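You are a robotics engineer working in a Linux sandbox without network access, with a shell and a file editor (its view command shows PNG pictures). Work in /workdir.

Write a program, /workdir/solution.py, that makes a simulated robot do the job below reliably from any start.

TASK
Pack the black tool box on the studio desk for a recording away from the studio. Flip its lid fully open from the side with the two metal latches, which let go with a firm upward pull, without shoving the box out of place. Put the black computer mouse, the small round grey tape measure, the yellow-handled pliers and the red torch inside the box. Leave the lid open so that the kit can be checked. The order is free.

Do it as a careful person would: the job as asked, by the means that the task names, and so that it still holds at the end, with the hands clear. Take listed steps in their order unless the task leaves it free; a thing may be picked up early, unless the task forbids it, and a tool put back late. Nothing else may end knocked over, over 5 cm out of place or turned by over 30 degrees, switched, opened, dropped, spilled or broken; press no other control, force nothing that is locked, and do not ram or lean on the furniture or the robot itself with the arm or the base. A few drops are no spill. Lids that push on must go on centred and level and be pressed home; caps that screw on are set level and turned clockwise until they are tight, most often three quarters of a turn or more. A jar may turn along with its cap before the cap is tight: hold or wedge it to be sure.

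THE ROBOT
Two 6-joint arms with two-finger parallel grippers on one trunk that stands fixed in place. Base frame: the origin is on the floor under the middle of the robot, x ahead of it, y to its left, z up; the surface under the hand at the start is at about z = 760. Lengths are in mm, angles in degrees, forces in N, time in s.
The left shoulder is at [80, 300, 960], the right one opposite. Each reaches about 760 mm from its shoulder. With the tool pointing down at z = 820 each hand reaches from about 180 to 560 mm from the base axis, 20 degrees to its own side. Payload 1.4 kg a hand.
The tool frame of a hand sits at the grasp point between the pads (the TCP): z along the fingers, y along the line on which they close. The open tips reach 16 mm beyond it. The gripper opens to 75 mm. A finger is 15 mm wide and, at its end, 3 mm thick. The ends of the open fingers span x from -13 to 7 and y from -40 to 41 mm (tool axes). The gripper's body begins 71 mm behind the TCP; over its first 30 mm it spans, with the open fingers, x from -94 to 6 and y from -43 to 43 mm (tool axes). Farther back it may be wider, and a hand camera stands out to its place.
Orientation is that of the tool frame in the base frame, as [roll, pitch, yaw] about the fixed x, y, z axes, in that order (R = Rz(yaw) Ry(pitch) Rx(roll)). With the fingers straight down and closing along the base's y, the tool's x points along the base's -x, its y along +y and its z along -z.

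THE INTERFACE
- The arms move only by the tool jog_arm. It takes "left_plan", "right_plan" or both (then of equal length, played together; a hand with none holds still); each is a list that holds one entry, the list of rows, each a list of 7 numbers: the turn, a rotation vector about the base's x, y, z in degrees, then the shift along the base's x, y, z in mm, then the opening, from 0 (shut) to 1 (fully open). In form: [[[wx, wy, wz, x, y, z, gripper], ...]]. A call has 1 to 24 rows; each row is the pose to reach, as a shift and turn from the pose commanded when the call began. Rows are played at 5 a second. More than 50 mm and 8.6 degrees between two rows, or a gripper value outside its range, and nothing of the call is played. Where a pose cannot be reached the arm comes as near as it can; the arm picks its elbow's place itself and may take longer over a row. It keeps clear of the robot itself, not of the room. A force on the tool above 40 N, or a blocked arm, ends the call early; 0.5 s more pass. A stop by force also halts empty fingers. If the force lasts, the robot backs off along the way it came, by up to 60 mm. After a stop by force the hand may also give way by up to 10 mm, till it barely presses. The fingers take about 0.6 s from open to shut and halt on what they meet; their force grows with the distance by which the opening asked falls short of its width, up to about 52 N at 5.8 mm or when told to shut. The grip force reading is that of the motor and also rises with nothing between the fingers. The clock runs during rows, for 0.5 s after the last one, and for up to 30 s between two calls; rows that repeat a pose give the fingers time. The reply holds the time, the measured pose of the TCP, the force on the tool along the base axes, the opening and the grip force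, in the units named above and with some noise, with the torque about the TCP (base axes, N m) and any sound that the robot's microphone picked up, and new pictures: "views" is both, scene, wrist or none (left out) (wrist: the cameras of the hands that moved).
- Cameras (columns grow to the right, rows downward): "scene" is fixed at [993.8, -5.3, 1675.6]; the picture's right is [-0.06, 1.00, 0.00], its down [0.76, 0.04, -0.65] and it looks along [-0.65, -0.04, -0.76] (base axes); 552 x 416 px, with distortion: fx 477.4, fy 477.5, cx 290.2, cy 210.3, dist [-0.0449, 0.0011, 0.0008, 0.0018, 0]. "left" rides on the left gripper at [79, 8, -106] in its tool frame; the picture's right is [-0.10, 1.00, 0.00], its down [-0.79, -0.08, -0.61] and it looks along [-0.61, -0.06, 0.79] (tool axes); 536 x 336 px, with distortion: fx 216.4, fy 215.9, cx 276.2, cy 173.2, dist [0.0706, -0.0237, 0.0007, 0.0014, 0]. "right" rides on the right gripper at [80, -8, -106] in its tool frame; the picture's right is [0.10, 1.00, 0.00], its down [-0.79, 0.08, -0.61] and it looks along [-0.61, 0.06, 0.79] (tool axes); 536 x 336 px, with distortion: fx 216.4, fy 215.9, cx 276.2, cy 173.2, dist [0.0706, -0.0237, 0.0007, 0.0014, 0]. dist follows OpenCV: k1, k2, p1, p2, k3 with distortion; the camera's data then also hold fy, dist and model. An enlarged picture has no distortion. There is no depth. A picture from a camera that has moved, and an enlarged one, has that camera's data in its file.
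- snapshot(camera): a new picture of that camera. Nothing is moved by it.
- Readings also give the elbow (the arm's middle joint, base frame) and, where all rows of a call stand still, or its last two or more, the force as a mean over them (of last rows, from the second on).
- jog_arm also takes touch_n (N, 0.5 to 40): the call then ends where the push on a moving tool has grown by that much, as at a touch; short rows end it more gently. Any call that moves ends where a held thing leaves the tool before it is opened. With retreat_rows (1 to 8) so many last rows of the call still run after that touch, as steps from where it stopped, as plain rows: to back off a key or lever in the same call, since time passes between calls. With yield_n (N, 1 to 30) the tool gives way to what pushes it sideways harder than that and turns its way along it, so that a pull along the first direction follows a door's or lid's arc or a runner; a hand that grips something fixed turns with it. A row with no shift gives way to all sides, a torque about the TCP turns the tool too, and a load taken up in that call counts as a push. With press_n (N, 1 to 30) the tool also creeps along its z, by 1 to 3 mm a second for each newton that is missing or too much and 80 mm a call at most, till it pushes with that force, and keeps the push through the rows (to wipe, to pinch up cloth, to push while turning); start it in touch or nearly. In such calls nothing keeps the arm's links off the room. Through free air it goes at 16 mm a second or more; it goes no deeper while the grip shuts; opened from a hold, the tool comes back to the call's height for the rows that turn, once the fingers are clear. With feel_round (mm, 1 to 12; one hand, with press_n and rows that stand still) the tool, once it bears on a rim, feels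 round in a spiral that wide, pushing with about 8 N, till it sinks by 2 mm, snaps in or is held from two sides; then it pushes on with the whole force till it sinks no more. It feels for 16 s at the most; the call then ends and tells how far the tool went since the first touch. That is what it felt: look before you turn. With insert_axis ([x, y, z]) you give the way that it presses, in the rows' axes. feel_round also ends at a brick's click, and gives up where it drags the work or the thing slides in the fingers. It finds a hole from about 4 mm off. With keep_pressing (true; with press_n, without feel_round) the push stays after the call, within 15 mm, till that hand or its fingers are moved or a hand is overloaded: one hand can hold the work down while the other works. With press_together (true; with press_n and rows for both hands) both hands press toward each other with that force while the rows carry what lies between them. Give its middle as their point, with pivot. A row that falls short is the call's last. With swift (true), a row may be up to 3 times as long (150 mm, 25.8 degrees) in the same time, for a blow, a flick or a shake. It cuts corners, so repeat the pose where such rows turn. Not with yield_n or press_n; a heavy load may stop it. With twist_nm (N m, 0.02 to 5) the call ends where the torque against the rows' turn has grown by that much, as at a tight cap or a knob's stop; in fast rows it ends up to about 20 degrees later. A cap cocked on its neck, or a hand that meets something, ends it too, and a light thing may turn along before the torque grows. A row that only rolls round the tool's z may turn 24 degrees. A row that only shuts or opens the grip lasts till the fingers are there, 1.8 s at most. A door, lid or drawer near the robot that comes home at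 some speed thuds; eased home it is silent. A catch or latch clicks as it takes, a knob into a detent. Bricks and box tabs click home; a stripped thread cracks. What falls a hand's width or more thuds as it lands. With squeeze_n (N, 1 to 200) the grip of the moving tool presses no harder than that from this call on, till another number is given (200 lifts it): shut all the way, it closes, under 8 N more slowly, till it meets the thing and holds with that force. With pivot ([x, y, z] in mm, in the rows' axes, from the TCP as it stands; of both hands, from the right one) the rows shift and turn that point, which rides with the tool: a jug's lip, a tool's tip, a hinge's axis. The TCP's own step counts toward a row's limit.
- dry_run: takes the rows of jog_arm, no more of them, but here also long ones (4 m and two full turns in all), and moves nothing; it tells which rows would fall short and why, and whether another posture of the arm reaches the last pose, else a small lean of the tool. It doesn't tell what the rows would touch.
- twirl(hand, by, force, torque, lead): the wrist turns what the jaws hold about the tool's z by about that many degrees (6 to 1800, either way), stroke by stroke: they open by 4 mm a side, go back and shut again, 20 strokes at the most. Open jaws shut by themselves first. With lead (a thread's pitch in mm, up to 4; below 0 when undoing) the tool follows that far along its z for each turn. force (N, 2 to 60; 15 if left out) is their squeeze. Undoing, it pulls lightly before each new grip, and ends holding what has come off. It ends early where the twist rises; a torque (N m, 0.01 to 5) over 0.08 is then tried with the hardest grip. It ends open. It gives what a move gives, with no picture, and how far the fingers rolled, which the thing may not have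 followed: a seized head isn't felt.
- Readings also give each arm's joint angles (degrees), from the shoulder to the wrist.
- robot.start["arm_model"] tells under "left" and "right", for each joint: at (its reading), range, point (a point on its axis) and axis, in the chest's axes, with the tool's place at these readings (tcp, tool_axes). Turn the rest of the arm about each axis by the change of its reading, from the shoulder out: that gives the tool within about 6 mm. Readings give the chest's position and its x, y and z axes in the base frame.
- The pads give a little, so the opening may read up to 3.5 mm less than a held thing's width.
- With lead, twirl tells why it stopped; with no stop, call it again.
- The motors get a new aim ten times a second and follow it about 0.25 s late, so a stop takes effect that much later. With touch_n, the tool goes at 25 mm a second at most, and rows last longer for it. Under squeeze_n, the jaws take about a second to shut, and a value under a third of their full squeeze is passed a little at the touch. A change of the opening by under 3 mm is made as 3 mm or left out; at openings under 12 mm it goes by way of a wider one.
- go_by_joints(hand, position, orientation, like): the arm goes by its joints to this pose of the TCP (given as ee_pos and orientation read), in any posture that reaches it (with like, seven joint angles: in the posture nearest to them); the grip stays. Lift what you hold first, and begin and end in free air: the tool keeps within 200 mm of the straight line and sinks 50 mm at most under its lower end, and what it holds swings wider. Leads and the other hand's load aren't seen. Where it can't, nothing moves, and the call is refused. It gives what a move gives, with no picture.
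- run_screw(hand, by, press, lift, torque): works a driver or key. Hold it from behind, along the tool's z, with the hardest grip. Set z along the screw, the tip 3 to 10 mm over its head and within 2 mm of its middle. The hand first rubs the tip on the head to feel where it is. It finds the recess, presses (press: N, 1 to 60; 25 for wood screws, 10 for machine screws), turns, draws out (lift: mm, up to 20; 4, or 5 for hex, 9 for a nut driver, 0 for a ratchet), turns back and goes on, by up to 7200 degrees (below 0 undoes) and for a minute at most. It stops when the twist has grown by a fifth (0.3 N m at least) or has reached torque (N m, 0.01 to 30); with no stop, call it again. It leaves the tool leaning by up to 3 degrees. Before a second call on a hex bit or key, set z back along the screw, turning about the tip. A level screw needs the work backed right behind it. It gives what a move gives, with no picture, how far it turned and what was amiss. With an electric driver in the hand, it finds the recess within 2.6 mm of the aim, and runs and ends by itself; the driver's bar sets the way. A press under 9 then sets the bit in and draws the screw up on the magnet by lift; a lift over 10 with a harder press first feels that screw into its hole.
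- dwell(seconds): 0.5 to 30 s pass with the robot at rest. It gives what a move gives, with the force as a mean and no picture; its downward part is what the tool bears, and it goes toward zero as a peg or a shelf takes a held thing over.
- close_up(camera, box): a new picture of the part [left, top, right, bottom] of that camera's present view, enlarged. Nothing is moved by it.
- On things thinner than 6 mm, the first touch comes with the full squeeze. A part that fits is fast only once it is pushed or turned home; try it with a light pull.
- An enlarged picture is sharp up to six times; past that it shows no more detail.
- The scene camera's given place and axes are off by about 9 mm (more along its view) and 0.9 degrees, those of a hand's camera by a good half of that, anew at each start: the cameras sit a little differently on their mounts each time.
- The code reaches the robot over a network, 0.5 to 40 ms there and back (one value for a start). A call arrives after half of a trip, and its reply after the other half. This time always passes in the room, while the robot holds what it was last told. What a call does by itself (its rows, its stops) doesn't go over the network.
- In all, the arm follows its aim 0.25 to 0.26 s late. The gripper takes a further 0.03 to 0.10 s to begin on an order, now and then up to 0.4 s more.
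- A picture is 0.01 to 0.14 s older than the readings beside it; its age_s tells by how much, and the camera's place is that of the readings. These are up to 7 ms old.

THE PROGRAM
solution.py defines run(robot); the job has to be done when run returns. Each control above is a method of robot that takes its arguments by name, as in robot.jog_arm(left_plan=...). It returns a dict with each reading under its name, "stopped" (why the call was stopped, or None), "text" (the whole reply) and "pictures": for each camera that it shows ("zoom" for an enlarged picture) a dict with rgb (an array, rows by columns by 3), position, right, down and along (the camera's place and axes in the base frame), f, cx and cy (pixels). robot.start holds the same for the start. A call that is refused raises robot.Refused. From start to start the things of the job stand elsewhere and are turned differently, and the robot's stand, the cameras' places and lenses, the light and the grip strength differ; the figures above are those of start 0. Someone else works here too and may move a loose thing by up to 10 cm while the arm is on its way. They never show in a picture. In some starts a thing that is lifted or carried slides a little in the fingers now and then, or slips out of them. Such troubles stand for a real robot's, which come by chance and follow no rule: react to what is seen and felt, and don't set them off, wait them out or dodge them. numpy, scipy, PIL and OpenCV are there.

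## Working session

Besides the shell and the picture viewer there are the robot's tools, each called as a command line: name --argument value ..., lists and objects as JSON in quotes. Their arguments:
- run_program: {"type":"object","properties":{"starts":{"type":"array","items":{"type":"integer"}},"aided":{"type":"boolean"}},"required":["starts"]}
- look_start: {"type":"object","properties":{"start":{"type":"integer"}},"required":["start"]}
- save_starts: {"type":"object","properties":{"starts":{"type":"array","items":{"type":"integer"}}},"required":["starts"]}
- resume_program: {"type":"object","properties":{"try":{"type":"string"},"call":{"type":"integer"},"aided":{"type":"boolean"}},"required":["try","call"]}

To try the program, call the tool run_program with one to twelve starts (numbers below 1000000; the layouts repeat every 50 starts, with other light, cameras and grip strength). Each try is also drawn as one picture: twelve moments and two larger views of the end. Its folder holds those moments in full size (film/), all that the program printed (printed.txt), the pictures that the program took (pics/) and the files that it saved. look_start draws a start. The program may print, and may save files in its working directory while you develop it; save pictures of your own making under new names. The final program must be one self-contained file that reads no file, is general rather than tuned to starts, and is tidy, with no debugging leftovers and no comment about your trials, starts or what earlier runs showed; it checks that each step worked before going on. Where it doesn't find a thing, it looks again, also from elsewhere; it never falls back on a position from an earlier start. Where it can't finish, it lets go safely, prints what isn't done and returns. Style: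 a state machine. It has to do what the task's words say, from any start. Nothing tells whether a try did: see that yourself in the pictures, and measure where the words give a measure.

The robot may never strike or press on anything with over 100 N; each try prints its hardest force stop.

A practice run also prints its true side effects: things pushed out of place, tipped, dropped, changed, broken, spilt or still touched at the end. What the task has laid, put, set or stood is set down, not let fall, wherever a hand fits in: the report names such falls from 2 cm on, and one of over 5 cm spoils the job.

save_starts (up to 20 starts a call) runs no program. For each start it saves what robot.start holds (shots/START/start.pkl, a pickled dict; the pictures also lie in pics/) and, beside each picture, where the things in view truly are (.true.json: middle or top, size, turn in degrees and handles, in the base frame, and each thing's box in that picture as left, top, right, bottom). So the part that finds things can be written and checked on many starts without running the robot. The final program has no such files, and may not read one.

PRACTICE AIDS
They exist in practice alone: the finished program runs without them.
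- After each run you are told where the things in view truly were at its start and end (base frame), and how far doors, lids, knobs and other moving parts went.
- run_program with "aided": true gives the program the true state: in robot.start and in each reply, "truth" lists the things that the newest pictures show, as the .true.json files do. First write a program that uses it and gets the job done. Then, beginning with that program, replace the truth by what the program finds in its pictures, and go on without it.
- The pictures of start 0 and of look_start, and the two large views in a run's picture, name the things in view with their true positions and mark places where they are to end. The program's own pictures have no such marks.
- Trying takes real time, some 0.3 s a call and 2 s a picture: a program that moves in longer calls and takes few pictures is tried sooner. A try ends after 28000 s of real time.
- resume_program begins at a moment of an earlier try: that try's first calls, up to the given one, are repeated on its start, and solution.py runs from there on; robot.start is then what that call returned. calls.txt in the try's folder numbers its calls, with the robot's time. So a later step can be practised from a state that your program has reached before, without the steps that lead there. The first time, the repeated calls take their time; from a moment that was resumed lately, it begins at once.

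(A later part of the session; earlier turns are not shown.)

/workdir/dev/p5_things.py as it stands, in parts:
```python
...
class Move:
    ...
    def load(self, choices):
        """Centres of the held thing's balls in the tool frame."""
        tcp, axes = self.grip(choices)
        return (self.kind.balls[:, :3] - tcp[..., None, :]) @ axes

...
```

```bash
cd /workdir/dev && cat tail_log.py mkck.py off.py t42.py data.py; ls ../runs | tail -30
```

```text
# ---- dev only
import pickle, time, traceback, io, base64, zlib
np.set_printoptions(precision=1, suppress=True, linewidth=220)
VERBOSE = 1
class Logged:
    def __init__(s, r): s.r = r; s.start = r.start; s.Refused = r.Refused; s.log = []; s.T = {t['name']: t for t in r.start.get('truth', [])}; s.n = 0; s.watch = False; s.marks = []; s.ck = []; s.aided = 'truth' in r.start; s.T0 = dict(s.T)
    def __getattr__(s, name):
        def f(**kw):
            if s.watch and name == 'jog_arm': kw = dict(kw, views='scene')
            r = getattr(s.r, name)(**kw); s.n += 1
            s.log.append((name, kw, {k: ({c: p for c, p in v.items() if c != 'scene'} if k == 'pictures' else v) for k, v in dict(r).items()}))
            s.T.update({t['name']: t for t in r.get('truth', [])})
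            if r.get('stopped'): print('  call', s.n, 'STOP', r['stopped'])
            for l in r.get('text', '').split('\n'):
                if 'sound' in l or 'hear' in l: print('  call', s.n, l)
            return r
        return f
    def save(s): pickle.dump((dict(s.start), s.log), open('log.pkl', 'wb')); pickle.dump(s.ck, open('ckpt.pkl', 'wb'))
def note(*a, level=1):
    if level <= VERBOSE: print(*[round(float(x), 2) if isinstance(x, (float, np.floating)) or isinstance(x, np.ndarray) and x.ndim == 0 else x for x in a])
def watch(job, *a):
    R = job.robot
    if not R.aided: return note(R.n, *a)
    R.snapshot(camera='scene'); L, T, T0 = R.T['tool box lid'], R.T['tool box'], R.T0['tool box']
    note(R.n, *a, '| lid', L['now'], 'z', int(L['pivot'][2]) - 884, int(L['handles'][0][2]) - 890, 'box', ((np.array(T['centre']) - T0['centre']) @ job.box.frame[1])[:2], T['yaw'] - T0['yaw'])
TRUE = {'mouse': ('computer mouse', 90), 'tape measure': ('tape measure', 0), 'torch': ('torch', 0), 'pliers': ('pliers', 0)}
def truth(job, thing, place=None):
    R = job.robot
    if not R.aided: return ''
    name, turn = TRUE[thing.kind.name]; R.T.pop(name, None)
    for cam in ('scene', job.move.side):
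        if name not in R.T: R.snapshot(camera=cam)
    if name not in R.T: return 'unseen'
    T = R.T[name]; p = np.array([*T['centre'][:2], T['yaw'] + turn])
    return 'true z %s tilt %s %s' % (np.array(T['foot_top_z']) - 760, T['tilt'], '' if place is None else wrap(p - place))
def _named(name): return globals()[name]
class _P(pickle.Pickler):
    def persistent_id(s, o):
        if isinstance(o, Logged): return 'robot'
        if isinstance(o, Kind): return 'kind:' + o.name
        if isinstance(o, View): return 'view'
        if o is DESK_TOP: return 'class:DESK_TOP'
        if isinstance(o, dict) and 'left_ee_pos' in o: return 'reply'
        if isinstance(o, type) and globals().get(o.__name__) is o and o.__module__ == Job.__module__: return 'class:' + o.__name__
def checkpoint(job, state):
    if job.robot.log and job.robot.log[-1][0] != 'jog_arm': job.robot.dwell(seconds=0.5)
    f = io.BytesIO(); _P(f, 2).dump((job, state, job.robot.T0)); job.robot.ck.append((job.robot.n, state, f.getvalue(), (job.robot.log[-1][2] if job.robot.log else job.robot.start)['t'])); job.robot.save()
    note('==', job.robot.n, state, 't', round(job.arms['left'].reply.get('t', 0)))
def resumed(job, state):
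    R = job.robot
    if 'STATES' not in globals() or R.start['t'] == 0: return job, state
    _, STATE, CALL = min(STATES, key=lambda s: abs(s[0] - R.start['t']))
    R.base = CALL
    class U(pickle.Unpickler):
        def persistent_load(s, p): return R if p == 'robot' else R.start if p == 'reply' else None if p == 'view' else globals()[p[6:]] if p.startswith('class:') else [k for k in ALL_KINDS if k.name == p[5:]][0]
    old, state, R.T0 = U(io.BytesIO(zlib.decompress(base64.b85decode(STATE)))).load(); R.n = CALL; R.T = {**R.T0, **R.T}
    for side, arm in old.arms.items(): arm.__dict__ = {**job.arms[side].__dict__, **arm.__dict__}
    for a in old.things: a.__dict__ = {**job.things[0].__dict__, **a.__dict__}
    old.things.sort(key=lambda t: [k.name for k in KINDS].index(t.kind.name))
    for k, v in globals().get('FIX', {}).get(CALL, {}).items(): [t for t in old.things if t.kind.name == k][0].place = np.array(v, float)
    old.__dict__ = {**job.__dict__, **old.__dict__}; old.views = []
    if old.home is None: old.home = old.box.place.copy()
    return old, globals().get('BEGIN', 'choose' if state == 'done' else state)
ALL_KINDS = [v for v in globals().values() if isinstance(v, Kind)] + KINDS
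_run = run
def run(robot):
    robot = Logged(robot)
    try: _run(robot)
    except Exception: traceback.print_exc()
    finally: robot.save()
# usage: mkck.py RUN | RUN:INDEX ... -> dev/state.py ; prints the calls to resume from
import sys,pickle,zlib,base64
out=[]
for a in sys.argv[1:]:
    run,*i=a.split(':'); ck=pickle.load(open('/workdir/runs/'+run+'/ckpt.pkl','rb'))
    if not i: print(run,[(i,c[0],c[1]) for i,c in enumerate(ck)]); continue
    n,s,b,*t=ck[int(i[0])]; t=t[0] if t else pickle.load(open('/workdir/runs/'+run+'/log.pkl','rb'))[1][n-1][2]['t']
    out.append((t,base64.b85encode(zlib.compress(b)).decode(),n)); print('resume',run,'call',n,s,t)
if out: open('/workdir/dev/state.py','w').write('\nSTATES=%r\n'%out)
# offline planning with the truth:  from off import *;  job=mkjob(layout)
import sys,os,json,pickle,time
for f in ('p1_kin.py','p2_eye.py','p2b_cal.py','p2c_find.py','p3_arm.py','p4_box.py','p5_things.py','p6_job.py','tail_log.py'): exec(open('/workdir/dev/'+f).read())
sys.path.insert(0,'/workdir/dev')
from fake import Fake
def allT(s):
    A={}
    for c in ['left','right','scene']:
        for t in json.load(open(f'/workdir/shots/{s%50}/pics/000_{c}.true.json'))['things']: A[t['name']]=t
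    return A
TN={'mouse':('computer mouse',90),'tape measure':('tape measure',0),'torch':('torch',0),'pliers':('pliers',0)}
def mkjob(n):
    T=allT(n); R=Logged(Fake(n)); R.aided=False; job=Job(R); job.box=Box([*T['tool box']['centre'][:2],T['tool box']['yaw']])
    job.home=job.box.place.copy()
    for t in job.things: a,b=TN[t.kind.name]; t.place=np.array([*T[a]['centre'][:2],T[a]['yaw']+b],float)
    c=np.array([*T['tumbler']['centre'][:2],DESK])
    job.bystanders=[Solid(c,(0,0,68),radius=45),Solid(c+[30,-120,0],(0,0,68),radius=45),Solid(c+[100,900,0],(0,0,193),radius=36)]
    for s,a in job.arms.items(): a.play([own(s,PARK)])
    return job
def typ(job):
    y=wrap(job.box.place[2]); return 'A' if -135<y<-45 else 'B' if 45<y<135 else 'C'
from off import *
def margin(m):
    c=globals()['comfort']; out=[]
    def cf(n,ch): out.append(min(float(k(np.arange(1))[0]) for k in ch)); return c(n,ch)
    m.score.__globals__['comfort']=cf; m.score(m.choice[None]); m.score.__globals__['comfort']=c; return out[0]
def settle(th,p):
    tcp,ax,fall=p.target(p.choice); g=p.grip(p.choice); O=ax@g[1].T; org=tcp-O@g[0]
    th.place=np.array([*org[:2],np.degrees(np.arctan2(O[1,0],O[0,0]))]); th.packed=isinstance(p,Packing); return fall
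if __name__=='__main__':
  for n in map(int,sys.argv[1:]):
    job=mkjob(n); job.box.angle=105; o='%2d %s '%(n,typ(job)); t0=time.time()
    for th in job.things:
        o+='| '+th.kind.name[:2]
        for k in range(3):
            p=job.plan_move(th)
            if p.choice is None: o+=' none'; break
            m=margin(p); fall=settle(th,p)
            o+=' %s%d m%d'%(p.side[0],p.value,m)+(' f%d '%fall if th.packed else '>')
            if th.packed: break
    print(o,'%.0fs'%(time.time()-t0),flush=True)
import pickle,sys,time,os,glob,re
for f in ('p1_kin.py','p2_eye.py','p2b_cal.py','p2c_find.py','p3_arm.py','p4_box.py'): exec(open('/workdir/dev/'+f).read())
from mont import mont
import json
np.set_printoptions(precision=1,suppress=True,linewidth=200)
def allT(s):
    A={}
    for c in ['left','right','scene']:
        for t in json.load(open(f'/workdir/shots/{s%50}/pics/000_{c}.true.json'))['things']: A[t['name']]=t
    return A
def getviews(run):
    st,log=pickle.load(open(run+'/log.pkl','rb')); V=[]; last=st; T={}
    for i,r in enumerate([st]+[l[2] for l in log]):
        if 'left_ee_pos' in r: last=r
        T.update({t['name']:t for t in r.get('truth',[])})
        for S in SIDES:
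            if S in r.get('pictures',{}): v=View(S,{**last,'pictures':r['pictures']}); v.call=i; v.truth=dict(T); V.append(v)
    return V
def dataset(run,force=False):
    run=run if '/' in run else '/workdir/runs/'+run; V=getviews(run); n=len(V) if '015_' in run else 22; f=run+'/cal.pkl'
    if force or not os.path.exists(f):
        cal={s:Calibration() for s in SIDES}; m=calibrate(V[:n],cal)
        for v in V[n:]: v.position,v.axes=cal[v.side].camera(v,cal[v.side].values)
        pickle.dump(([(v.position,v.axes) for v in V],{s:(c.values,c.shift) for s,c in cal.items()},m),open(f,'wb'))
    P,c,m=pickle.load(open(f,'rb'))
    for v,(p,a) in zip(V,P): v.position,v.axes=p,a
    return V[:n],V[n:],allT(int(re.search(r'start(\d+)',run).group(1))),c
def pix(v,X):
    l=(X-v.position)@v.axes; return (l[...,:2]/np.maximum(l[...,2:],1)*v.focal+v.middle).astype(np.float32)
def gam(rgb): return (255*(rgb[...,::-1]/255)**.5).astype(np.uint8)
def later(run,base):
    "views of a resumed run, with the calibration of the run it came from"
    c=dataset(base)[3]; V=getviews('/workdir/runs/'+run); V=[v for v in V if v.call>0]
    for v in V:
        k=Calibration(); k.values,k.shift=c[v.side]; v.position,v.axes=k.camera(v,k.values)
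    return V
def draw(im,sh,frame,v,col=(0,255,0)):
    px,_,w=project_edges(sh,frame[0][None],frame[1][None],v)
    for u,ww in zip(px[0],w[0]):
        if ww>0 and abs(u).max()<2000: cv2.circle(im,tuple(np.round(u).astype(int)),1,col,-1)
SETS='015_start1 015_start3 015_start10 015_start22 017_start2 017_start7 018_start15 018_start16 032_start16 032_start19'.split()
TN={'mouse':('computer mouse',90),'tape measure':('tape measure',0),'torch':('torch',0),'pliers':('pliers',0)}
def truebox(V,T):
    b=Box([*T['tool box']['centre'][:2],T['tool box']['yaw']]); b.place=b.fit(V,25,(0,.1))[0][:3]; return b
017_start7
018_start15
018_start16
019_start15
020_start15
021_start15
022_start15
023_start15
024_start15
024_start19
024_start23
024_start32
024_start33
024_start34
024_start38
024_start65
025_start15
026_start15
027_start16
028_start16
029_start16
030_start16
031_start16
032_start16
032_start19
033_start16
034_start19
035_start19
036_start16
037_start16
```

```bash
cd /workdir/dev && cat fake.py mont.py; cat ../runs/037_start16/printed.txt | head -70; python3 -c "
import json
for t in json.load(open('/workdir/shots/16/pics/000_scene.true.json'))['things']: print(t)
"
```

```text
import sys,runpy,pickle,json,numpy as np,os,io,contextlib
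from scipy.spatial.transform import Rotation as Rot
class Fake:
    class Refused(Exception): pass
    def __init__(s,n):
        s.start=pickle.load(open(f'/workdir/shots/{n}/start.pkl','rb'))
        s.start['truth']=json.load(open(f'/workdir/shots/{n}/pics/000_scene.true.json'))['things']; s.s=dict(s.start); s.pics=s.start["pictures"]
    def __getattr__(s,name):
        def f(**kw):
            s.s=dict(s.s)
            for side in('left','right'):
                if side+'_plan' in kw:
                    w=np.array(kw[side+'_plan'][0][-1])
                    s.s[side+'_ee_pos']=list(np.array(s.s[side+'_ee_pos'])+w[3:6])
                    s.s[side+'_orientation']=list((Rot.from_rotvec(w[:3],degrees=True)*Rot.from_euler('xyz',s.s[side+'_orientation'],degrees=True)).as_euler('xyz',degrees=True))
                    s.s[side+'_gripper_width']=75*w[6]
            s.s["pictures"]=s.pics; return s.s
        return f
if __name__=='__main__':
    g=runpy.run_path('/workdir/solution.py'); os.chdir('/tmp')
    with contextlib.redirect_stdout(io.StringIO()): g['run'](Fake(int(sys.argv[1])))
    print('fake ok')
import sys,cv2,numpy as np,os
def mont(files,out,cols=3,gamma=0.6,scale=1.0,label=True):
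    ims=[]
    for f in files:
        i=cv2.imread(f) if isinstance(f,str) else f
        i=(255*(i/255.)**gamma).astype(np.uint8)
        if scale!=1: i=cv2.resize(i,None,fx=scale,fy=scale,interpolation=cv2.INTER_AREA if scale<1 else cv2.INTER_CUBIC)
        if isinstance(f,str) and label: cv2.putText(i,os.path.basename(f)[:-4],(3,14),0,0.5,(0,255,255),1)
        ims.append(i)
    h=max(i.shape[0] for i in ims); w=max(i.shape[1] for i in ims)
    rows=(len(ims)+cols-1)//cols
    M=np.zeros((rows*h,cols*w,3),np.uint8)
    for k,i in enumerate(ims): M[k//cols*h:k//cols*h+i.shape[0],k%cols*w:k%cols*w+i.shape[1]]=i
    cv2.imwrite(out,M)
if __name__=='__main__':
    import argparse
    a=argparse.ArgumentParser(); a.add_argument('f',nargs='+'); a.add_argument('-c',type=int,default=3); a.add_argument('-g',type=float,default=.6); a.add_argument('-s',type=float,default=1); a.add_argument('-o',default='/workdir/view/v.png')
    a=a.parse_args(); mont(a.f,a.o,a.c,a.g,a.s)
== 119 choose t 247
pliers Packing right [  1.  -18.4   0.   -0.7  90.   34.  -29.1  19.9 -82.1 -18.4   0.1] 22.77 fall 0.02
== 119 pick t 247
  hover [-2.8  1.8  0.3] 0.7 true z [-2. 17.] tilt 1 [ 1.3 -3.5 -1.6]
  down [-0.3  0.   1. ]
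  grip 50.8 [-0.9 -1.   3.3]
  up 50.8 true z [ 80. 101.] tilt 2 
== 132 put t 274
  over 49.3 true z [110. 128.] tilt 2 
  set 49.3 [1.  0.7 6.9] true z [ 4. 28.] tilt 3 
  left true z [ 2. 21.] tilt 1 [ 11.2 -14.   -2. ]
== 149 check t 294
  check [ 1.6 -3.9 -0.6] 0.7 0.14 true z [ 2. 21.] tilt 1 [  9.5 -10.   -1.4]
  check [ 1.  -2.6 -0.7] 0.74 0.13 true z [ 2. 21.] tilt 1 [ 10.2 -11.4  -1.4]
== 157 choose t 305
torch Packing right [  0.9   2.1  12.8  -1.1  90.  -33.   32.4  27.8 -76.4  -0.2  29.9] 22.48 fall 3.64
== 158 pick t 305
  hover [ 5.4  3.6 -0. ] 0.64 true z [ 0. 44.] tilt 0 [ -7.1 -11.4  -2.1]
  down [-0.9 -0.8  0.3]
  grip 28.8 [-0.  -0.2  1.3]
  up 28.8 true z [ 84. 130.] tilt 1 
== 172 put t 331
  over 28.4 true z [ 97. 148.] tilt 9 
  set 28.4 [-0.8  0.2  6.3] true z [ 4. 61.] tilt 13 
  left true z [ 4. 48.] tilt 0 [-1.1 -9.7 -0.8]
== 190 check t 354
  check [-5.7  6.5  1.6] 0.59 0.12 true z [ 4. 48.] tilt 0 [  4.6 -16.2  -2.4]
  check [-4.7  6.5  0.8] 0.68 0.2 true z [ 4. 48.] tilt 0 [  3.5 -16.1  -1.6]
== 198 choose t 369
mouse Packing right [ -1.   44.8   1.5  -1.8  87.4  -1.3 -23.6  22.2  91.7  45.5   3.3] 13.19 fall 15.04
== 199 pick t 369
  hover [ -0.1  -2.1 -14.4] 0.34 true z [ 0. 38.] tilt 0 [ -4.4 -12.9  17.4]
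  down [ 0.9 -1.2 -0.8]
  grip 63.6 [ 0.5 -0.3 -0.2]
  up 63.6 true z [57. 96.] tilt 0 
== 211 put t 391
  over 63.4 true z [144. 182.] tilt 0 
  set 63.1 [1.5 2.2 5.5] true z [18. 58.] tilt 1 
  left true z [16. 59.] tilt 2 [  1.  -14.4   6.2]
== 227 check t 416
  check [10.5 12.1  9.5] 0.37 0.0 true z [16. 59.] tilt 2 [ -9.5 -26.5  -3.3]
  check [ 4.   5.5 15.9] 0.46 0.28 true z [16. 59.] tilt 2 [ -3.  -19.9  -9.6]
== 235 choose t 430
tape measure Packing left [ -0.    6.5   0.4  -0.1  90.  117.   27.8   2.3 -69.9  34.8   9.4] 24.26 fall -0.1
== 236 pick t 430
  hover [-2.1 -2.  -2.3] 0.35 true z [ 0. 67.] tilt 1 [ 4.2 -5.2  1.8]
  down [ 0.9 -0.3 -1. ]
  grip 31.9 [0.8 1.9 1.7]
  up 31.9 true z [ 82. 150.] tilt 1 
== 247 put t 459
  over 31.9 true z [110. 207.] tilt 30 
  set 31.9 [ 5.9 -0.9 20.9] true z [  1. 100.] tilt 32 
  left true z [ 4. 71.] tilt 1 [ -7.7 -17.3  18.9]
== 262 check t 479
  check [ -6.5   0.6 381.8] 0.34 0.17 true z [ 4. 71.] tilt 1 [ -1.2 -17.9  -2.9]
  check [ -7.6  -0.4 200.7] 0.43 0.04 true z [ 4. 71.] tilt 1 [ -0.1 -16.8 178.3]
== 270 choose t 492
== 271 finish t 492
== 274 done t 504
{'name': 'tool box lid', 'centre': [521.0, 53.0, 927.0], 'handles': [[415.0, 58.0, 890.0]], 'moves': 'turns', 'axis': [0.05, 1.0, 0.0], 'pivot': [628.0, 48.0, 884.0], 'now': -0.0, 'shut_open': [0.0, 105.0], 'box': [222, 149, 347, 235]}
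{'name': 'computer mouse', 'centre': [575.0, -288.0, 779.0], 'size': [63.0, 112.0, 38.0], 'yaw': -112.0, 'tilt': 0, 'foot_top_z': [760.0, 798.0], 'box': [362, 239, 391, 259]}
{'name': 'tool box', 'centre': [522.0, 53.0, 821.0], 'size': [400.0, 208.0, 123.0], 'yaw': -93.0, 'tilt': 0, 'foot_top_z': [760.0, 883.0], 'box': [222, 189, 339, 258]}
{'name': 'tape measure', 'centre': [283.0, 50.0, 793.0], 'size': [72.0, 32.0, 67.0], 'yaw': 47.0, 'tilt': 1, 'foot_top_z': [760.0, 827.0], 'box': [236, 245, 251, 271]}
{'name': 'pliers', 'centre': [321.0, -333.0, 768.0], 'size': [173.0, 40.0, 16.0], 'yaw': 122.0, 'tilt': 1, 'foot_top_z': [758.0, 777.0], 'handles': [[336.0, -371.0, 767.0]], 'box': [323, 302, 379, 312]}
{'name': 'torch', 'centre': [298.0, -154.0, 782.0], 'size': [167.0, 44.0, 44.0], 'yaw': -164.0, 'tilt': 0, 'foot_top_z': [760.0, 804.0], 'handles': [[320.0, -147.0, 778.0]], 'box': [284, 263, 306, 305]}
{'name': 'tumbler', 'centre': [540.0, -460.0, 806.0], 'size': [80.0, 78.0, 92.0], 'yaw': -90.0, 'tilt': 0, 'foot_top_z': [760.0, 852.0], 'box': [408, 252, 436, 289]}
{'name': 'notepad', 'centre': [430.0, 480.0, 764.0], 'size': [210.0, 297.0, 8.0], 'yaw': -90.0, 'tilt': 0, 'foot_top_z': [760.0, 768.0], 'box': [144, 159, 222, 220]}
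{'name': 'mug', 'centre': [570.0, -580.0, 807.0], 'size': [116.0, 78.0, 95.0], 'yaw': -30.0, 'tilt': 0, 'foot_top_z': [760.0, 855.0], 'handles': [[616.0, -607.0, 815.0]], 'box': [440, 263, 477, 301]}
{'name': 'controller stop key', 'centre': [720.0, -302.0, 794.0], 'handles': [[720.0, -302.0, 798.0]], 'moves': 'slides', 'axis': [0.0, 0.0, -1.0], 'now': -0.0, 'shut_open': [0.0, 3.0], 'box': [395, 218, 403, 224]}
{'name': 'controller undo key', 'centre': [720.0, -336.0, 794.0], 'handles': [[720.0, -336.0, 798.0]], 'moves': 'slides', 'axis': [0.0, 0.0, -1.0], 'now': -0.0, 'shut_open': [0.0, 3.0], 'box': [405, 222, 413, 229]}
{'name': 'controller play key', 'centre': [720.0, -268.0, 794.0], 'handles': [[720.0, -268.0, 798.0]], 'moves': 'slides', 'axis': [0.0, 0.0, -1.0], 'now': -0.0, 'shut_open': [0.0, 3.0], 'box': [387, 214, 395, 221]}
{'name': 'controller bounce key', 'centre': [720.0, -370.0, 794.0], 'handles': [[720.0, -370.0, 798.0]], 'moves': 'slides', 'axis': [0.0, 0.0, -1.0], 'now': -0.0, 'shut_open': [0.0, 3.0], 'box': [414, 226, 421, 232]}
{'name': 'controller record key', 'centre': [720.0, -234.0, 794.0], 'handles': [[720.0, -234.0, 798.0]], 'moves': 'slides', 'axis': [0.0, 0.0, -1.0], 'now': -0.0, 'shut_open': [0.0, 3.0]}
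{'name': 'controller arm key', 'centre': [720.0, -200.0, 794.0], 'handles': [[720.0, -200.0, 798.0]], 'moves': 'slides', 'axis': [0.0, 0.0, -1.0], 'now': -0.0, 'shut_open': [0.0, 3.0]}
{'name': 'water bottle', 'centre': [640.0, 440.0, 866.0], 'size': [64.0, 64.0, 213.0], 'yaw': -90.0, 'tilt': 0, 'foot_top_z': [760.0, 973.0], 'box': [209, 123, 228, 170]}
```

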